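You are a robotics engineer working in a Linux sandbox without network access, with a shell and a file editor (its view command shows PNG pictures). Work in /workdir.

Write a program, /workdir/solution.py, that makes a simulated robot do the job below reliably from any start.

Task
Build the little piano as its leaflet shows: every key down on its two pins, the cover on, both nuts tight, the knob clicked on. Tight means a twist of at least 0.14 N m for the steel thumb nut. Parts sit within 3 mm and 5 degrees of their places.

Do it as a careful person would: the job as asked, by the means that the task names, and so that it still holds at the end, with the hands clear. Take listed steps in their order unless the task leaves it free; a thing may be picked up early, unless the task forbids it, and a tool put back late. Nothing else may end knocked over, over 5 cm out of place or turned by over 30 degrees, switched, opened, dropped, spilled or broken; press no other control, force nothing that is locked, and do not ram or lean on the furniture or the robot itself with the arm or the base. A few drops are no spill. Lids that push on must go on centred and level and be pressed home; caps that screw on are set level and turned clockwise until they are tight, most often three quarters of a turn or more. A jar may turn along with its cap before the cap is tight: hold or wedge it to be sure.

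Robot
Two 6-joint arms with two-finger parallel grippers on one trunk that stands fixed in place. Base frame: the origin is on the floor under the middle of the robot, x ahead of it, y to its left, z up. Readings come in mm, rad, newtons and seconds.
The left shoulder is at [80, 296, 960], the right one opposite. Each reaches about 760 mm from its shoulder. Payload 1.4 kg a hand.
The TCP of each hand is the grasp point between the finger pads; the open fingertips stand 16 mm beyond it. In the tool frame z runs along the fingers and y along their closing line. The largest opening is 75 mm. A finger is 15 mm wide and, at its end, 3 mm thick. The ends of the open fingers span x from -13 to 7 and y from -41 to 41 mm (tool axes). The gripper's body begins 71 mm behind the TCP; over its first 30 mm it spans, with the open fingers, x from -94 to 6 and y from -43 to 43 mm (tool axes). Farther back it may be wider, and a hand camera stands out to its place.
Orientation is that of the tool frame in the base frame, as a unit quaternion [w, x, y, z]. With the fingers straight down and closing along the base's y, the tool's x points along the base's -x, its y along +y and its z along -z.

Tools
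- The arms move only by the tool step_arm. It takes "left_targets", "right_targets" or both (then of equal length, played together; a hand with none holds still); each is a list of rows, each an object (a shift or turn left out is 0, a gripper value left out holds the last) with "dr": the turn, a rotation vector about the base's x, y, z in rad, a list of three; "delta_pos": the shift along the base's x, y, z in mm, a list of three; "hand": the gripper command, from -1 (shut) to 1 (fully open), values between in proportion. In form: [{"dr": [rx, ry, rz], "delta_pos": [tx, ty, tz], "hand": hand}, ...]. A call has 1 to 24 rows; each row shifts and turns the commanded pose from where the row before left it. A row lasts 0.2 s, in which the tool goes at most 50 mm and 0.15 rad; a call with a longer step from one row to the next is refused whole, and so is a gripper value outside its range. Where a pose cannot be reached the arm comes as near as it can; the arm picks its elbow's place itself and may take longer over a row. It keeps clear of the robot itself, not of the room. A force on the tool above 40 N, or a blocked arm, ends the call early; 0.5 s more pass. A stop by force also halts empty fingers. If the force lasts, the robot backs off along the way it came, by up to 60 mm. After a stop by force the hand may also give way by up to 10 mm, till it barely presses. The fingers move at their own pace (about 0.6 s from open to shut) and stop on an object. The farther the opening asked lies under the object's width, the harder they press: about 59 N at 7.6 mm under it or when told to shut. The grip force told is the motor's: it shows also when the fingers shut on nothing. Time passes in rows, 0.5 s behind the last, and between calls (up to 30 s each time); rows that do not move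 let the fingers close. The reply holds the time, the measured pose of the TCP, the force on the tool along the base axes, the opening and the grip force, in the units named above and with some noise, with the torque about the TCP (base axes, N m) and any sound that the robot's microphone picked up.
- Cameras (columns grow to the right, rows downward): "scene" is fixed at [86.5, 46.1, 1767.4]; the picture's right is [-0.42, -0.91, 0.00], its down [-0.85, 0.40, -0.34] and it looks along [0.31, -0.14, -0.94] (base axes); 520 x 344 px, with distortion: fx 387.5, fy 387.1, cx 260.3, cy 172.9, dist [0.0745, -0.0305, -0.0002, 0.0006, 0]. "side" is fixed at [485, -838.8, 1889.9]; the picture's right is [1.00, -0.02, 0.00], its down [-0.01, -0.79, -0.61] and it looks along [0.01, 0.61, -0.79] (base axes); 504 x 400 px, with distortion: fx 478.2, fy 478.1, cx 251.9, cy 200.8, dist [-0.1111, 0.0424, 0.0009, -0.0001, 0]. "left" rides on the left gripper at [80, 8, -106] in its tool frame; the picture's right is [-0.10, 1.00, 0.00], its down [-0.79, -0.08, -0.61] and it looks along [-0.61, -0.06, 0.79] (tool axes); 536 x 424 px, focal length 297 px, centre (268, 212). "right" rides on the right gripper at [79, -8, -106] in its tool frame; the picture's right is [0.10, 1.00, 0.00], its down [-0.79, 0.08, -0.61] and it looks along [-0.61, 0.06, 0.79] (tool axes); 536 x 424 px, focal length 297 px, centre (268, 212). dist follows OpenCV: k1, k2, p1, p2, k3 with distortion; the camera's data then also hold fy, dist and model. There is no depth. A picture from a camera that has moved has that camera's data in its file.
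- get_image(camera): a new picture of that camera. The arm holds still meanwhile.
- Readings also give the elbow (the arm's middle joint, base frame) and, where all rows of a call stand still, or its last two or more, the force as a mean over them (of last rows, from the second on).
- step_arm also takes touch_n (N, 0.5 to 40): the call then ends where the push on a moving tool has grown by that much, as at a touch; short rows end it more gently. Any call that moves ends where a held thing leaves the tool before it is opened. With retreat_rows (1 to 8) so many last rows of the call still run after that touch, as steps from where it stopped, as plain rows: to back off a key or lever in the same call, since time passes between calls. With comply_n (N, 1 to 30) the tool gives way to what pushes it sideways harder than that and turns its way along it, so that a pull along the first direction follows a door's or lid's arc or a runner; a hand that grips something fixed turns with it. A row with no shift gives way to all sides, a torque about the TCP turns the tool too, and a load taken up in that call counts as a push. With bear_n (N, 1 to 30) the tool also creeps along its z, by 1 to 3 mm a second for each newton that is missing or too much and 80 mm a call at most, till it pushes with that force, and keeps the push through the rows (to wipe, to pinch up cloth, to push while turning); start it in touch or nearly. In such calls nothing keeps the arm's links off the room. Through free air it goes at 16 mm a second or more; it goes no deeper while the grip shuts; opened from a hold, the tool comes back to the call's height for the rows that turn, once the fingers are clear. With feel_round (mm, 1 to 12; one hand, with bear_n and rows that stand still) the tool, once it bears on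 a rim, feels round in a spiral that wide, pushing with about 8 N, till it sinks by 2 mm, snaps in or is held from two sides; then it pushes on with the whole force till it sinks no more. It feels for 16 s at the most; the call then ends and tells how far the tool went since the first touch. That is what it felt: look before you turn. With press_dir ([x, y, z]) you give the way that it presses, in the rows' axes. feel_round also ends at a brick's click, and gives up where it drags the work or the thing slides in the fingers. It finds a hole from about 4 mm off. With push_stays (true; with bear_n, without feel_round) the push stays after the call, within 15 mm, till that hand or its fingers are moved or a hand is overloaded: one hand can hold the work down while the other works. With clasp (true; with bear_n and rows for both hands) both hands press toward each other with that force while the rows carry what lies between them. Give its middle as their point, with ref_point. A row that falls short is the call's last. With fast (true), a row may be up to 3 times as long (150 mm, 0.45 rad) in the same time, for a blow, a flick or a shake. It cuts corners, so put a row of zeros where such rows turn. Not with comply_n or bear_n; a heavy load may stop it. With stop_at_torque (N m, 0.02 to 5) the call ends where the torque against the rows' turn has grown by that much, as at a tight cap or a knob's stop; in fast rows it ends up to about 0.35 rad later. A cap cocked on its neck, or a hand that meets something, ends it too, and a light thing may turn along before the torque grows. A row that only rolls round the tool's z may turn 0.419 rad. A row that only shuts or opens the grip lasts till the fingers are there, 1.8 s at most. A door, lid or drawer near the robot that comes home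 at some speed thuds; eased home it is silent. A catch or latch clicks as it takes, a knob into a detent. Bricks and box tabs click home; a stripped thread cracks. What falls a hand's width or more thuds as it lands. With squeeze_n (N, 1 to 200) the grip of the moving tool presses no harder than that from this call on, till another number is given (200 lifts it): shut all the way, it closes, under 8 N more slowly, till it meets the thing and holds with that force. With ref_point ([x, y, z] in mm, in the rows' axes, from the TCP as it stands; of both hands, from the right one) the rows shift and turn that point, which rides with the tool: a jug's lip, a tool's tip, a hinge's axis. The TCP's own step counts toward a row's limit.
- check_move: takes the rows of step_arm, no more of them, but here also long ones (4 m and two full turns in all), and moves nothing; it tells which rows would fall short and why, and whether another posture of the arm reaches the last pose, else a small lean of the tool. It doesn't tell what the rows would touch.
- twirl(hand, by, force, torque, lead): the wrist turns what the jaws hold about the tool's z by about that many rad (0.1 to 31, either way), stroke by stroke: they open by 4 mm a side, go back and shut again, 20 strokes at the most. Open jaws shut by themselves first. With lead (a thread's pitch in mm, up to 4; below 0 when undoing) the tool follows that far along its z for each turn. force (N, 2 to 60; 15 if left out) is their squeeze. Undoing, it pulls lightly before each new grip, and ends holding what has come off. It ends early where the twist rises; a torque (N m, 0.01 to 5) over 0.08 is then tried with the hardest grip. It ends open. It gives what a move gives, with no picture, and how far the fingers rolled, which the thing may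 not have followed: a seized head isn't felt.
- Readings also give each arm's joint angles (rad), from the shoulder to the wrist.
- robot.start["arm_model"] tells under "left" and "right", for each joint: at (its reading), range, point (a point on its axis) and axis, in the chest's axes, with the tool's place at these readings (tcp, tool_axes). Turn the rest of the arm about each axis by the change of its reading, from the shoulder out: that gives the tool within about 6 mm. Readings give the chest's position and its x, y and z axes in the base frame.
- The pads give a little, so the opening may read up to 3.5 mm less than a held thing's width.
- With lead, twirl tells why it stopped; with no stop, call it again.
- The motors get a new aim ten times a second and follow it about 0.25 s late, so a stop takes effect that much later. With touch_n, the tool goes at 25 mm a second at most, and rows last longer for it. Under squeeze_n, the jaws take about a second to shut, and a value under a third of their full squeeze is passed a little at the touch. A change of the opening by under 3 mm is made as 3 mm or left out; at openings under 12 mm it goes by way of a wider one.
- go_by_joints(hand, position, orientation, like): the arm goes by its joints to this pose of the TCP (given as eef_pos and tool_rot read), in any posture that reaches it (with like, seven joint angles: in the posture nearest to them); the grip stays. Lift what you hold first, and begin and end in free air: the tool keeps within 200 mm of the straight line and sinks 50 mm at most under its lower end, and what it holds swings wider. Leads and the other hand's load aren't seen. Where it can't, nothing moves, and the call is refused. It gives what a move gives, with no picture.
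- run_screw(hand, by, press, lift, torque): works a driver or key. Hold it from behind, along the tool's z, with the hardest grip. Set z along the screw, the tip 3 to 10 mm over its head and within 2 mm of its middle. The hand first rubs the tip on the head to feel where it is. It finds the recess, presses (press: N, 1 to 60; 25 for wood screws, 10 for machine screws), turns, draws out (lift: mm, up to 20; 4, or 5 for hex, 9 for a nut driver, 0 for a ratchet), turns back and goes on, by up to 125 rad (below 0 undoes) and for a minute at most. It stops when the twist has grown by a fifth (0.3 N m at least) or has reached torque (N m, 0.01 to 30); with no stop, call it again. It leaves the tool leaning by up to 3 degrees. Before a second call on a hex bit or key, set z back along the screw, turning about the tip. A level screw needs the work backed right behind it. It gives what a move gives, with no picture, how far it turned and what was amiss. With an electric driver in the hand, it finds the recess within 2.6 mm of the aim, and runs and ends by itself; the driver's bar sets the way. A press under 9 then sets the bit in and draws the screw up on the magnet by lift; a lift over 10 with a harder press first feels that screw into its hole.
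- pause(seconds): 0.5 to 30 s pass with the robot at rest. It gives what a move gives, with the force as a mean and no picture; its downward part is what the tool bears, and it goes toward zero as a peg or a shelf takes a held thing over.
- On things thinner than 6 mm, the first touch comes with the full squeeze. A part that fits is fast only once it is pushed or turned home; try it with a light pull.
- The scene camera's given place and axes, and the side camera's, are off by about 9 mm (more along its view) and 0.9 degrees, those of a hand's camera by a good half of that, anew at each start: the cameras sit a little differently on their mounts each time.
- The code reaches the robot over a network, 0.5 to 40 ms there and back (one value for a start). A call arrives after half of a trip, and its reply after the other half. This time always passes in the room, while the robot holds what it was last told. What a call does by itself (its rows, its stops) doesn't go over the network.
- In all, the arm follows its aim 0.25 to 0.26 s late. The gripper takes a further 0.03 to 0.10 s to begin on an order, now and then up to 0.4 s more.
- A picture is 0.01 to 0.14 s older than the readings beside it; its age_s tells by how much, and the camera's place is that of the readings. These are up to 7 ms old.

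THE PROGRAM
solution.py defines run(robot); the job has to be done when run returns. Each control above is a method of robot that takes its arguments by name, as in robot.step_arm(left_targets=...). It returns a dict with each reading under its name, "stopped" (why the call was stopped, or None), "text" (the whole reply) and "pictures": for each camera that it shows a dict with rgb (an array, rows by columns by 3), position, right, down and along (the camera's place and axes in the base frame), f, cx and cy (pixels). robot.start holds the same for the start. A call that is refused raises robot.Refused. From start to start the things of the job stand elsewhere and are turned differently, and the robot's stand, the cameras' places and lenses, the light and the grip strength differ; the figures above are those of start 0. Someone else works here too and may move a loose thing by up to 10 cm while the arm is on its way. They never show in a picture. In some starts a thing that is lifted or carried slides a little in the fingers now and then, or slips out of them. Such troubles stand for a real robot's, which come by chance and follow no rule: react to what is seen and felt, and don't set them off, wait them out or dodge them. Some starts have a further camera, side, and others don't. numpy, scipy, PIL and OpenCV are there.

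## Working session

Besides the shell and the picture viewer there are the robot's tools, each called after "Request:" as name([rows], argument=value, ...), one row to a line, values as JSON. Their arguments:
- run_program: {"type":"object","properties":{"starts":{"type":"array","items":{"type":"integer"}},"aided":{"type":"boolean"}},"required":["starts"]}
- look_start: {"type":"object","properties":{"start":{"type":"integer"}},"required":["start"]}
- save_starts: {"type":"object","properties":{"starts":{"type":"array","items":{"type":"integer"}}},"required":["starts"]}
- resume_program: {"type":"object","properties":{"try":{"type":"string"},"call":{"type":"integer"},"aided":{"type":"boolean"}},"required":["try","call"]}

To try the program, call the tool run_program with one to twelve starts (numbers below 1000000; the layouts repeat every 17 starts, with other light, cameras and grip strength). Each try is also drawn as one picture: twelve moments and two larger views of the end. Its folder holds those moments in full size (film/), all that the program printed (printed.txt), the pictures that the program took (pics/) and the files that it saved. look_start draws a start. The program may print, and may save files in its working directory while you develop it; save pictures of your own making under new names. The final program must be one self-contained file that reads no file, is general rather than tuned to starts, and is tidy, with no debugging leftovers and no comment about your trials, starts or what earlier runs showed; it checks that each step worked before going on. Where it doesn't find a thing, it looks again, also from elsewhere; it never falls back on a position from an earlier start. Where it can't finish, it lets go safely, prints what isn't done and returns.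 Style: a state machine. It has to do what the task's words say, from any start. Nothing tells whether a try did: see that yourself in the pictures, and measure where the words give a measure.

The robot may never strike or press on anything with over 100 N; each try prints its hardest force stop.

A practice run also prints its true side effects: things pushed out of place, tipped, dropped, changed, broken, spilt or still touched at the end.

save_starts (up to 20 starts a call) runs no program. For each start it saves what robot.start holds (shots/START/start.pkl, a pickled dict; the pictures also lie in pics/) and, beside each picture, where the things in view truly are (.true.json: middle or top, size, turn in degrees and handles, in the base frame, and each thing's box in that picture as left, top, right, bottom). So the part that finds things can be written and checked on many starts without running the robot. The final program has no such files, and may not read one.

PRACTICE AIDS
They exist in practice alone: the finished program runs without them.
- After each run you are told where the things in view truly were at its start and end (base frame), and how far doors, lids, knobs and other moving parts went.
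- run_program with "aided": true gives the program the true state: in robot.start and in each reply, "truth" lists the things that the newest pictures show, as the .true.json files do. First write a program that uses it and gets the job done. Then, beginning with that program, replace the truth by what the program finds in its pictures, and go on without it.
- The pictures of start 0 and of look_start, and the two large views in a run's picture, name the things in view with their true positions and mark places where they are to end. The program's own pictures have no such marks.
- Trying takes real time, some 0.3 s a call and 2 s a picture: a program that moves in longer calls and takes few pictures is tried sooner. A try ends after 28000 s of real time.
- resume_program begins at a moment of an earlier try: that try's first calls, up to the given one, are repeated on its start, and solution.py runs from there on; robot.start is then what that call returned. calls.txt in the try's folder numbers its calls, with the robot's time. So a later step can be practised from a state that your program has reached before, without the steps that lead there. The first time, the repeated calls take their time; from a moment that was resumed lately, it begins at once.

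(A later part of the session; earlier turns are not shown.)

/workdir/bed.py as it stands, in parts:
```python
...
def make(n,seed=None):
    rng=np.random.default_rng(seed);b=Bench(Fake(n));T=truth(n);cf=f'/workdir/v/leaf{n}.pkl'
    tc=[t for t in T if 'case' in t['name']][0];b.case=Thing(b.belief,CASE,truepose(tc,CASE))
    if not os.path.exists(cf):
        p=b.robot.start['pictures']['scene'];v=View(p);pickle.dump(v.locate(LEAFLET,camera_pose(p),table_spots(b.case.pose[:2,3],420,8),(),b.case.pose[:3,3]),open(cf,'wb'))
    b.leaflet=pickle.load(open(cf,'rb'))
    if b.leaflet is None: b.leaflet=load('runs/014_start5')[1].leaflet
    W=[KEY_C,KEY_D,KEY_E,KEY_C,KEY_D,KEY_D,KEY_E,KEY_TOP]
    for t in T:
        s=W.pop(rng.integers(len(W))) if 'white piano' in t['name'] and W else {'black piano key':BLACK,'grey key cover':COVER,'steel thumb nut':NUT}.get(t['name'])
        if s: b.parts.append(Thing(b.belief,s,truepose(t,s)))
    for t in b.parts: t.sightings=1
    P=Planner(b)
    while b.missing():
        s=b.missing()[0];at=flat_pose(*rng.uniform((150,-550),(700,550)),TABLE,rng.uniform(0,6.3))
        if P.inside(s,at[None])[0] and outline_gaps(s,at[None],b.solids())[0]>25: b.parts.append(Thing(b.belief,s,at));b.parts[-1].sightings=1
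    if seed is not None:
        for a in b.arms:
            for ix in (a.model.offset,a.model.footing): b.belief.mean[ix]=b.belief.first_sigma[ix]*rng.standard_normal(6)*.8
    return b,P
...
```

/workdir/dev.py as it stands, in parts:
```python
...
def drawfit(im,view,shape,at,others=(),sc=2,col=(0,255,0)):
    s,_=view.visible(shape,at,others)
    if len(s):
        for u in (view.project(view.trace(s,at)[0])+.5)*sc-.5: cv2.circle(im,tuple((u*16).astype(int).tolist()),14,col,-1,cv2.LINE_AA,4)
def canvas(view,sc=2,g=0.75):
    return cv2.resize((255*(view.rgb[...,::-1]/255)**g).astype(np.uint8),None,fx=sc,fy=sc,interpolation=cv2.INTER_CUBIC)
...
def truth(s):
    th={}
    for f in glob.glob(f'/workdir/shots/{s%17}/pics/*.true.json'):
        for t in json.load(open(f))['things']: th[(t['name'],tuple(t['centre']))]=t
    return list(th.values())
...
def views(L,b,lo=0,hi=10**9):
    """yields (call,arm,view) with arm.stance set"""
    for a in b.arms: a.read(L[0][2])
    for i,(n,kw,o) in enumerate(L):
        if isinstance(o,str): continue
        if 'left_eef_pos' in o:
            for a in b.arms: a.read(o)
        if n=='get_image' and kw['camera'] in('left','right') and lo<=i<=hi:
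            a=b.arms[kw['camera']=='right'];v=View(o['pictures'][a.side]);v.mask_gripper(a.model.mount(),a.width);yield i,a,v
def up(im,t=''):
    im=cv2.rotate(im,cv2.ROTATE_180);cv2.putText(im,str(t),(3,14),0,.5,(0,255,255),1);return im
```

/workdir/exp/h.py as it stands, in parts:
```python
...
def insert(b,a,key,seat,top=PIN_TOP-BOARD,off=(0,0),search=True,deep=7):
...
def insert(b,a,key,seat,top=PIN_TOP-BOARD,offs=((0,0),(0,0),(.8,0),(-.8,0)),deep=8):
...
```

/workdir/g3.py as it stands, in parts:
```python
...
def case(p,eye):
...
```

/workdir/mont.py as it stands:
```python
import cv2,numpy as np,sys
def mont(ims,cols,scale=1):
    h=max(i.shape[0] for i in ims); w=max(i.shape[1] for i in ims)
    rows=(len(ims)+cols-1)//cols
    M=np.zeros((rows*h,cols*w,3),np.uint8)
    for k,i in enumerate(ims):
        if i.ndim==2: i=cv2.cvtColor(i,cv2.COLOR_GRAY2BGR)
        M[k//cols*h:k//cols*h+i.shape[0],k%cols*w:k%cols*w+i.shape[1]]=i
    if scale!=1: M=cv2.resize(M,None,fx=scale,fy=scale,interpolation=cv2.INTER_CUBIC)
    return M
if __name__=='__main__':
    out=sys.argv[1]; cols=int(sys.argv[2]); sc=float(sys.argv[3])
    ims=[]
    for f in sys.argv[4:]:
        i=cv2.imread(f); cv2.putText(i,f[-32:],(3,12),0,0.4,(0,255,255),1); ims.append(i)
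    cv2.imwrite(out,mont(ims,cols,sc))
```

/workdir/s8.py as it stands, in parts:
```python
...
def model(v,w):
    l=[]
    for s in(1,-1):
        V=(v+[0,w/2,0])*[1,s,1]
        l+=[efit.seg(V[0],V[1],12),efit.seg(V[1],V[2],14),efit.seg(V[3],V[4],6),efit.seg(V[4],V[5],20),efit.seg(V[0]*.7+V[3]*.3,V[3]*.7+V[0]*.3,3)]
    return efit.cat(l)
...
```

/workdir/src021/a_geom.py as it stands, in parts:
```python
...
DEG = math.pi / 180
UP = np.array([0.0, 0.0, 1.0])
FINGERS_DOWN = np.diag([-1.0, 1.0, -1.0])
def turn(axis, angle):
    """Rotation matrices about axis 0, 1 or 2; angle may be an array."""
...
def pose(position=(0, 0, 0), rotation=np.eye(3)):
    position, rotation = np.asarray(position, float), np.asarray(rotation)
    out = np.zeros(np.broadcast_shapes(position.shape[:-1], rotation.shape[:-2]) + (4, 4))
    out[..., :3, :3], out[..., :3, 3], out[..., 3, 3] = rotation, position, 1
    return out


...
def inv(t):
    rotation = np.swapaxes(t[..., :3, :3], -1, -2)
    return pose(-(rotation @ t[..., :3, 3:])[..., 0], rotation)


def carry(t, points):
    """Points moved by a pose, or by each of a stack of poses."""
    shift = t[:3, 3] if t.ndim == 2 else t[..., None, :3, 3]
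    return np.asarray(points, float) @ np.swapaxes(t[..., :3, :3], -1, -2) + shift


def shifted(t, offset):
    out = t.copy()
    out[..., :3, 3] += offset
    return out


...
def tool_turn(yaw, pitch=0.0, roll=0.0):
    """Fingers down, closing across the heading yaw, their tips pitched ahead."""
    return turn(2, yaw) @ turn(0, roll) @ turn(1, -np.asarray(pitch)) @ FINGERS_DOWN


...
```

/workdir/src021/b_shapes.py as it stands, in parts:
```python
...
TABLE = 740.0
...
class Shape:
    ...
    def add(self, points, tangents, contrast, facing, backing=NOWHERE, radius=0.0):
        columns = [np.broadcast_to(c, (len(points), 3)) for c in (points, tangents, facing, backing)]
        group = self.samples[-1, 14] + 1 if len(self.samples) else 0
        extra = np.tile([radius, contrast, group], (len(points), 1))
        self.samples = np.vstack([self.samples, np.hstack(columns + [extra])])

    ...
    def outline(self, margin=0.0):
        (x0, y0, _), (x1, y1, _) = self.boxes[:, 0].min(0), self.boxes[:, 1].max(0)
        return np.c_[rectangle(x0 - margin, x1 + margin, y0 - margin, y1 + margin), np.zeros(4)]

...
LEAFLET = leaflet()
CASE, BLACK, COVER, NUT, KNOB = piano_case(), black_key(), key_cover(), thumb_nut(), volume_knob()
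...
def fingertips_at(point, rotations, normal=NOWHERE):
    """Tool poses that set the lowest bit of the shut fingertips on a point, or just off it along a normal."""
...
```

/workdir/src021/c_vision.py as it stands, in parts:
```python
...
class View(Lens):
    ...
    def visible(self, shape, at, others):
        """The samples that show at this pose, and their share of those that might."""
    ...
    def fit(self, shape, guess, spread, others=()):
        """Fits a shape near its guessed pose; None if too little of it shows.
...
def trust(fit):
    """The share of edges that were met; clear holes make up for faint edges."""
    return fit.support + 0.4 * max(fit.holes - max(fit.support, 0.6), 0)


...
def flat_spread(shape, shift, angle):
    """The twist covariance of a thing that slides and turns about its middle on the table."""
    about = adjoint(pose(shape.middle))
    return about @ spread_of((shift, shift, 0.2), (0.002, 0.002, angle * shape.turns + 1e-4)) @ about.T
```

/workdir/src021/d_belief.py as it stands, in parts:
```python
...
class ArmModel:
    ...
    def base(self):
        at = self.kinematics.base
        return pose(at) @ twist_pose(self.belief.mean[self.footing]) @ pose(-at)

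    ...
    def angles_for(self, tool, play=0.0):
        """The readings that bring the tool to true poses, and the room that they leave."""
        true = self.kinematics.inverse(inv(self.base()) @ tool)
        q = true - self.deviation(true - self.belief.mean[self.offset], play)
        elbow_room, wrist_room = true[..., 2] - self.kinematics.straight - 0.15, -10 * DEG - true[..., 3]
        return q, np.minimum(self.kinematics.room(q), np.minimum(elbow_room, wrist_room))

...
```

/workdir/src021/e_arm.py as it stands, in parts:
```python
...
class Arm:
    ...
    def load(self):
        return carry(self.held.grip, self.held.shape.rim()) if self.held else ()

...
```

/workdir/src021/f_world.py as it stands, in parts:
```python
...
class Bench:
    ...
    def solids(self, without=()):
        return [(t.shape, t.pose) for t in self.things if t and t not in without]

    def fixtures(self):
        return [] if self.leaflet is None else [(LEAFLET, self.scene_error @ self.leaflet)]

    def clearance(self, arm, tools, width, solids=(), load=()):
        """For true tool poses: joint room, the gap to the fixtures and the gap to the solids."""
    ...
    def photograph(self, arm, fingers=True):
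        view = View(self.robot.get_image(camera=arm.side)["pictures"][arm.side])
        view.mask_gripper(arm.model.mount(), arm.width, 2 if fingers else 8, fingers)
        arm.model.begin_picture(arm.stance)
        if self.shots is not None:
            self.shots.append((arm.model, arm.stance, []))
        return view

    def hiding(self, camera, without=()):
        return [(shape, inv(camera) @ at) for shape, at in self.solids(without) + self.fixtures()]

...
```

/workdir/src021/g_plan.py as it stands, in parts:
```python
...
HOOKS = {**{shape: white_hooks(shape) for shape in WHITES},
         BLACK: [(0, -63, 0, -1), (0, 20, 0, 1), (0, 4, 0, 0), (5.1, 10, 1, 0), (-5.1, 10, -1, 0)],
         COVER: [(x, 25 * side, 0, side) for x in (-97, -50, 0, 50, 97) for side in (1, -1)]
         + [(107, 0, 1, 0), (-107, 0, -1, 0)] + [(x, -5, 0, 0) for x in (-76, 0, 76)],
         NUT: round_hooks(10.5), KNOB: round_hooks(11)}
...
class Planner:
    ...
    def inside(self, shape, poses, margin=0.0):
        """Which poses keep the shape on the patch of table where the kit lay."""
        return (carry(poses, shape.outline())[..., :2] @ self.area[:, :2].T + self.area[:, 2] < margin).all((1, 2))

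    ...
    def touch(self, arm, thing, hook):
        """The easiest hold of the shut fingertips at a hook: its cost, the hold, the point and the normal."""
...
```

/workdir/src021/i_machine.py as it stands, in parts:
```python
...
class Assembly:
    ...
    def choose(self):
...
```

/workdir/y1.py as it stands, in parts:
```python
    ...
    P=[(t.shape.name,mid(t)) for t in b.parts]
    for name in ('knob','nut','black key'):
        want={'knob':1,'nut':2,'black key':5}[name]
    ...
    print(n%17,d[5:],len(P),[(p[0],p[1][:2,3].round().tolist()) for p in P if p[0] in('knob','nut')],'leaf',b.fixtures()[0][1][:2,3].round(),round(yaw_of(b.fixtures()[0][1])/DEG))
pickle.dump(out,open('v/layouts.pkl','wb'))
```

```bash
cd /workdir && cat > y2.py <<'EOF'
from bed import *
b,P=make(4);b.leaflet=pose((2000,2000,0));a=b.arms[1];K=a.kinematics
print(K.links,np.degrees(K.limits).round(),K.straight/DEG)
# reach of the fingertip's far corner for pitch/spin with tips z mm over the table
for tilt in (40,45,48,51,54,57,60,64,68):
    row=[]
    for spin in (0,15,25,35,45,60,90):
        R=turn(1,-tilt*DEG)@turn(2,spin*DEG)@FINGERS_DOWN
        rs=np.arange(600,780,2.);pts=np.c_[60+rs,-300+0*rs,TABLE+4+0*rs]
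        T=fingertips_at(pts,np.tile(R,(len(rs),1,1)))
        room,wide,_=b.clearance(a,T,30)
        q,_=a.model.angles_for(T)
        def last(m): return int(rs[m].max()) if m.any() else 0
        row.append(f'{last(room>.05)}/{last(room>0.001)} w{wide[room>0].min():3.0f}')
    print(tilt,' | '.join(row))
EOF
python y2.py; python - <<'EOF'
import pickle,numpy as np
s=pickle.load(open('/workdir/shots/4/start.pkl','rb'));print(np.round(s['arm_model']['right']['range'],2).tolist())
EOF
```

```text
[[  20.04   -0.      0.  ]
 [  -0.03    0.    264.03]
 [ 245.     -0.     60.01]
 [  -0.08    0.    -74.09]
 [   0.      0.      0.  ]
 [ -43.93   -0.   -166.29]] [[-148.  173.]
 [ -88.  118.]
 [ -62.   85.]
 [-178.   -2.]
 [ -88.   88.]
 [-118.  118.]] -76.23735695996213
40 654/656 w 27 | 656/658 w 29 | 658/660 w 32 | 660/662 w 37 | 664/666 w 40 | 670/672 w 40 | 688/690 w 40
45 674/676 w 15 | 674/676 w 18 | 676/678 w 21 | 678/680 w 26 | 682/684 w 32 | 688/690 w 40 | 704/706 w 32
48 684/686 w  8 | 686/688 w 10 | 688/688 w 14 | 690/692 w 19 | 692/694 w 26 | 698/700 w 36 | 712/714 w 27
51 696/696 w  1 | 696/698 w  3 | 698/700 w  7 | 700/702 w 12 | 702/704 w 19 | 708/708 w 31 | 720/722 w 22
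54 704/706 w -7 | 706/708 w -4 | 706/708 w -0 | 708/710 w  5 | 712/712 w 12 | 716/718 w 25 | 728/730 w 16
57 714/716 w-14 | 714/716 w-11 | 716/718 w -7 | 718/718 w -2 | 720/722 w  6 | 724/726 w 19 | 734/736 w 11
60 722/724 w-22 | 722/724 w-19 | 724/726 w-15 | 726/726 w -9 | 726/728 w -1 | 730/732 w 13 | 738/740 w  5
64 732/734 w-31 | 732/734 w-29 | 734/736 w-24 | 734/736 w-18 | 736/738 w-10 | 738/740 w  4 | 744/746 w -2
68 740/742 w-41 | 740/742 w-38 | 742/744 w-34 | 742/744 w-27 | 742/744 w-19 | 744/746 w -5 | 748/750 w -9
[[-2.58, 3.02], [-1.54, 2.06], [0.0, 0.0], [0.03, 3.05], [-1.54, 1.54], [0.03, 3.11], [-2.06, 2.06]]
```

```bash
cd /workdir && cat > y3.py <<'EOF'
from dev import *
L,m=load('runs/021_start59');b=m.bench;P=m.planner
k=[t for t in b.parts if t.shape is KNOB][0];print(k.middle)
res=[]
for a in b.arms:
    G=np.array(list(itertools.product(range(0,360,10),(-60,-50,-40,-30,-20,-10,0,10,20,30,40,48),(0,10,-10,20,-20,30,-30))))
    R=tool_turn(*(G.T*DEG));T=pose(k.middle+(0,0,9)-R@np.array([0,0,9.]),R)
    room,wide,near=b.clearance(a,T,36,b.solids([k]));up=b.clearance(a,shifted(T,40*UP),36)
    ok=(room>.05)&(up[0]>.05)
    for roll in (0,10,20,30):
        w=np.where(ok&(np.abs(G[:,2])==roll),np.minimum(wide,99),-99)
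        print(a.side,roll,[(G[i].tolist(),round(w[i]),round(up[1][i]),round(room[i],2)) for i in np.argsort(-w)[:4]])
for a in b.arms:
    print(a.side,[round(P.touch(a,k,h)[0],1) for h in HOOKS[KNOB]])
print(P.area.round(2), P.inside(KNOB,k.pose[None],25))
EOF
python y3.py; CROP=0,0,536,424 python - <<'EOF'
import sys;sys.path.insert(0,'/workdir')
import os;os.chdir('/workdir')
from dev import *
L,m=load('runs/021_start59');b=m.bench
k=[t for t in b.parts if t.shape is KNOB][0];ims=[]
for i,a,v in views(L,b,987,1000):
    im=canvas(v,1);drawfit(im,v,KNOB,inv(a.camera)@k.pose,(),1);ims.append(up(im,i))
cv2.imwrite('v/a.png',mont(ims[:4],2))
EOF
```

```text
[169.93 137.67 740.  ]
left 0 [([0, -40, 0], 14, 1, np.float64(0.48)), ([10, -40, 0], 12, -3, np.float64(0.56)), ([0, -30, 0], 11, 1, np.float64(0.64)), ([350, -40, 0], 11, -3, np.float64(0.41))]
left 10 [([10, -30, -10], 11, -2, np.float64(0.74)), ([0, -30, -10], 11, 1, np.float64(0.74)), ([0, -30, 10], 10, 0, np.float64(0.54)), ([350, -30, 10], 10, -3, np.float64(0.49))]
left 20 [([0, -30, 20], 8, 0, np.float64(0.41)), ([350, -30, 20], 8, -4, np.float64(0.39)), ([20, -30, -20], 8, -4, np.float64(0.57)), ([10, -30, -20], 8, -1, np.float64(0.68))]
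left 30 [([20, -30, 30], 4, -6, np.float64(0.36)), ([340, -30, -30], 4, -4, np.float64(0.62)), ([330, -30, -30], 4, -7, np.float64(0.53)), ([10, -30, 30], 3, -4, np.float64(0.31))]
right 0 [([350, -40, 0], 2, -14, np.float64(0.18)), ([350, -30, 0], -1, -13, np.float64(0.32)), ([0, -20, 0], -2, -9, np.float64(0.27)), ([340, -40, 0], -2, -16, np.float64(0.46))]
right 10 [([350, -40, 10], 2, -13, np.float64(0.46)), ([0, -40, 10], 0, -11, np.float64(0.16)), ([350, -30, 10], -1, -12, np.float64(0.61)), ([340, -40, -10], -1, -17, np.float64(0.17))]
right 20 [([0, -40, 20], -1, -11, np.float64(0.41)), ([340, -40, 20], -1, -15, np.float64(0.76)), ([350, -40, 20], -1, -13, np.float64(0.73)), ([350, -30, 20], -2, -12, np.float64(0.89))]
right 30 [([340, -30, 30], -4, -14, np.float64(0.67)), ([10, -30, 30], -5, -14, np.float64(0.65)), ([350, -30, 30], -5, -11, np.float64(0.87)), ([0, -30, 30], -5, -10, np.float64(0.83))]
left [np.float64(1.0), np.float64(0.4), np.float64(0.5), np.float64(0.5), np.float64(0.5), np.float64(0.6), np.float64(1.0), np.float64(inf), np.float64(inf), np.float64(inf), np.float64(inf), np.float64(inf), np.float64(inf), np.float64(inf), np.float64(1.0), np.float64(0.7), np.float64(0.5), np.float64(0.5), np.float64(0.4)]
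right [np.float64(inf), np.float64(inf), np.float64(inf), np.float64(inf), np.float64(inf), np.float64(inf), np.float64(inf), np.float64(inf), np.float64(inf), np.float64(inf), np.float64(inf), np.float64(inf), np.float64(inf), np.float64(inf), np.float64(inf), np.float64(inf), np.float64(inf), np.float64(3.2), np.float64(inf)]
[[   0.7    -0.72 -695.49]
 [  -0.09    1.   -119.96]
 [   0.16    0.99 -235.56]
 [  -0.69    0.73  116.79]
 [  -0.53    0.85   65.71]
 [   0.93    0.37 -631.85]
 [   0.86    0.51 -566.98]
 [  -0.77   -0.64  129.95]
 [  -0.71   -0.7   104.17]
 [  -0.49   -0.87  -28.92]
 [  -0.57   -0.82   19.41]] [False]
```

View /workdir/v/a.png

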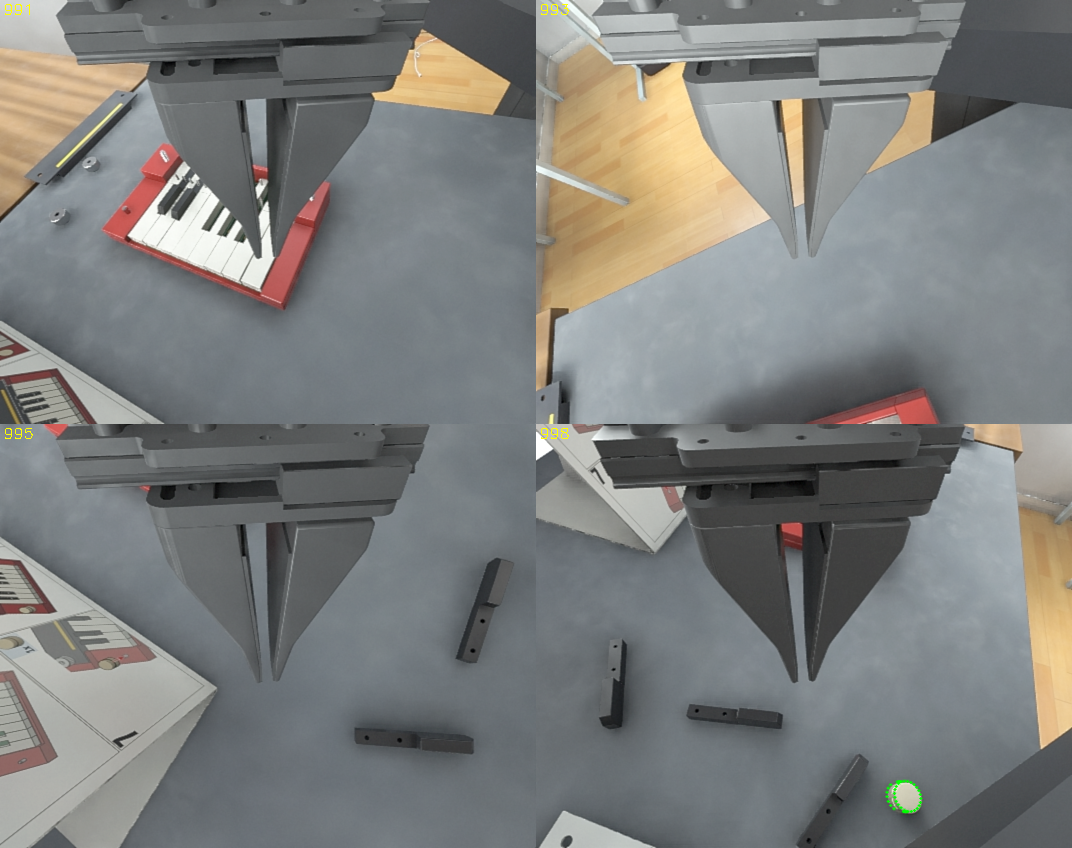

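```bash
cd /workdir && cat > y4.py <<'EOF'
from bed import *
LY=pickle.load(open('v/layouts.pkl','rb'))
im=np.full((700,1200,3),255,np.uint8);f=lambda p:np.c_[750+p[:,0]*.7,180-p[:,1]*.7].astype(np.int32)
names=set()
for n in range(17):
    b,P=make(n);leaf=LY[n][-1][3] if n in LY else b.leaflet;I=inv(leaf)
    for t in truth(n):
        names.add(t['name'])
        p=carry(I,np.array([t['centre']],float))
        if not any(w in t['name'] for w in('piano','key cover','thumb nut')): cv2.circle(im,tuple(f(p)[0].tolist()),3,(255,0,0),-1)
    things=[(globals()[{'knob':'KNOB','nut':'NUT','black key':'BLACK','cover':'COVER'}.get(s,'KEY_TOP')],at) for s,at in LY[n][-1][1]] if n in LY else [(t.shape,t.pose) for t in b.parts if t.shape not in(KNOB,NUT)]
    for s,at in things+[(CASE,b.case.pose)]: cv2.polylines(im,[f(carry(I@at,s.outline()))],True,(0,0,255) if s is CASE else (0,0,0) if s is BLACK else (0,140,0) if s.turns else (255,0,255))
    for a in b.arms: cv2.putText(im,str(n),tuple(f(carry(I,a.kinematics.base[None]))[0].tolist()),0,.4,(0,120,255))
cv2.polylines(im,[f(LEAFLET.outline())],True,(200,150,0))
for x in range(-1000,601,200): cv2.putText(im,str(x),tuple(f(np.array([[x,200]]))[0].tolist()),0,.4,(0,0,0))
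for y in range(-700,201,100): cv2.putText(im,str(y),tuple(f(np.array([[580,y]]))[0].tolist()),0,.4,(0,0,0))
cv2.imwrite('v/a.png',im);print(names)
L,m=load('runs/021_start55');I=inv(m.bench.fixtures()[0][1])
for i,(n,kw,o) in enumerate(L):
    if i>560 and n=='get_image' and kw['camera']=='left':
        p=L[i-1][2]['left_eef_pos'];q=carry(I,p)
        if q[0]<-560: print(i,round(L[i-1][2]['time_s']),np.round(p),q.round())
EOF
python y4.py | tail -40
```

```text
1357 3336 [231. 489. 907.] [-594.  -49.  167.]
1360 3346 [139. 585. 898.] [-726.  -37.  158.]
1364 3353 [254. 729. 828.] [-733.  148.   88.]
1370 3370 [154. 582. 867.] [-712.  -29.  127.]
1372 3374 [144. 553. 912.] [-702.  -58.  172.]
1375 3380 [134. 445. 929.] [-638. -146.  189.]
1377 3385 [123. 517. 840.] [-693.  -98.  100.]
1380 3393 [142. 585. 905.] [-724.  -34.  165.]
1383 3401 [114. 530. 836.] [-709.  -95.   96.]
1387 3408 [-37. 449. 783.] [-770. -254.   43.]
1414 3486 [208. 491. 914.] [-612.  -62.  174.]
1416 3491 [199. 530. 886.] [-645.  -39.  146.]
1418 3496 [175. 560. 861.] [-682.  -32.  121.]
1421 3502 [158. 530. 884.] [-675.  -66.  144.]
1424 3509 [250. 493. 902.] [-582.  -34.  162.]
1427 3516 [152. 547. 919.] [-692.  -56.  179.]
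1430 3525 [181. 544. 930.] [-668.  -40.  190.]
1432 3530 [182. 522. 930.] [-652.  -56.  190.]
1435 3538 [180. 556. 892.] [-676.  -31.  152.]
1437 3542 [167. 552. 846.] [-684.  -43.  106.]
1439 3547 [249. 497. 817.] [-585.  -31.   77.]
1441 3552 [171. 525. 892.] [-662.  -61.  152.]
1444 3560 [201. 535. 895.] [-647.  -34.  155.]
1446 3566 [171. 500. 894.] [-646.  -80.  154.]
1448 3570 [189. 526. 897.] [-650.  -49.  157.]
1451 3577 [243. 501. 881.] [-593.  -32.  141.]
1453 3582 [235. 499. 828.] [-597.  -38.   88.]
1455 3587 [119. 536. 894.] [-709.  -86.  154.]
1458 3598 [165. 532. 884.] [-672.  -60.  144.]
1462 3610 [183. 549. 842.] [-669.  -35.  102.]
1488 3685 [224. 491. 876.] [-601.  -52.  136.]
1527 3804 [189. 507. 916.] [-637.  -63.  176.]
1529 3808 [142. 521. 894.] [-681.  -83.  154.]
1532 3817 [163. 570. 917.] [-698.  -32.  177.]
1535 3826 [216. 515. 892.] [-622.  -39.  152.]
1538 3834 [156. 537. 921.] [-682.  -62.  181.]
1540 3838 [160. 533. 929.] [-676.  -62.  189.]
1546 3853 [180. 537. 850.] [-664.  -45.  110.]
1548 3858 [128. 594. 888.] [-740.  -37.  148.]
1550 3863 [211. 503. 894.] [-618.  -51.  154.]
```

View /workdir/v/a.png

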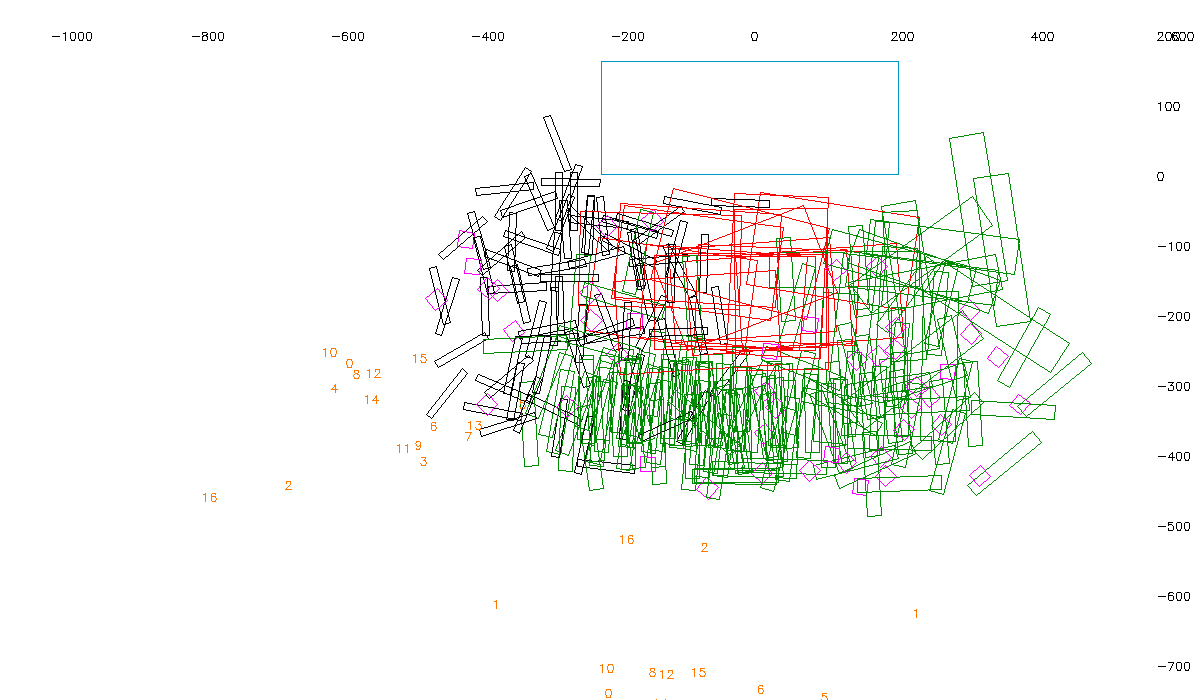

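```bash
cd /workdir && cat > y5.py <<'EOF'
from dev import *
import re
ims=[]
for s,c in ((58,1171),(60,1099),(62,293),(57,983),(58,467),(60,520),(57,146),(53,371)):
    d=f'runs/021_start{s}';ck=max((f for f in glob.glob(d+'/ck*.pkl') if int(re.findall(r'ck(\d+)',f)[0])<c),key=lambda f:int(re.findall(r'ck(\d+)',f)[0]))
    L,m=load(d,ck);b=m.bench;lo=int(re.findall(r'ck(\d+)',ck)[0]);st=m.choose();t=m.plan[0]
    for i,a,v in list(views(L,b,lo,c))[-1:]:
        for i,a,v in views(L,b,i,i):
            e=inv(a.camera)@t.pose;others=b.hiding(a.camera,[t]);sm,sh=v.visible(t.shape,e,others)
            f=v.fit(t.shape,e,flat_spread(t.shape,2,1*DEG),others)
            print(s,i,st.name,t.shape.name,len(sm),round(sh,2),f and (round(trust(f),2),round(f.seen,2)))
            im=canvas(v,1);drawfit(im,v,t.shape,e,others,1);ims.append(cv2.resize(up(im,f'{s} {i}'),None,fx=.72,fy=.72,interpolation=cv2.INTER_AREA))
cv2.imwrite('v/a.png',mont(ims,4))
EOF
python y5.py
```

```text
58 1171 FETCH cover 43 0.33 (np.float64(0.86), np.float64(0.33))
60 1099 FERRY cover 130 1.0 (np.float64(0.6), np.float64(1.0))
62 293 FETCH cover 45 0.34 (np.float64(0.78), np.float64(0.34))
57 983 FETCH cover 55 0.42 (np.float64(0.9), np.float64(0.42))
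58 467 MOUNT white key D/G/A 93 0.95 (np.float64(0.03), np.float64(0.99))
60 520 FERRY white key E/B 84 1.0 (np.float64(0.52), np.float64(1.0))
57 146 FERRY white key E/B 89 1.0 (np.float64(0.02), np.float64(1.0))
53 371 MOUNT white key D/G/A 88 1.0 (np.float64(0.02), np.float64(1.0))
```

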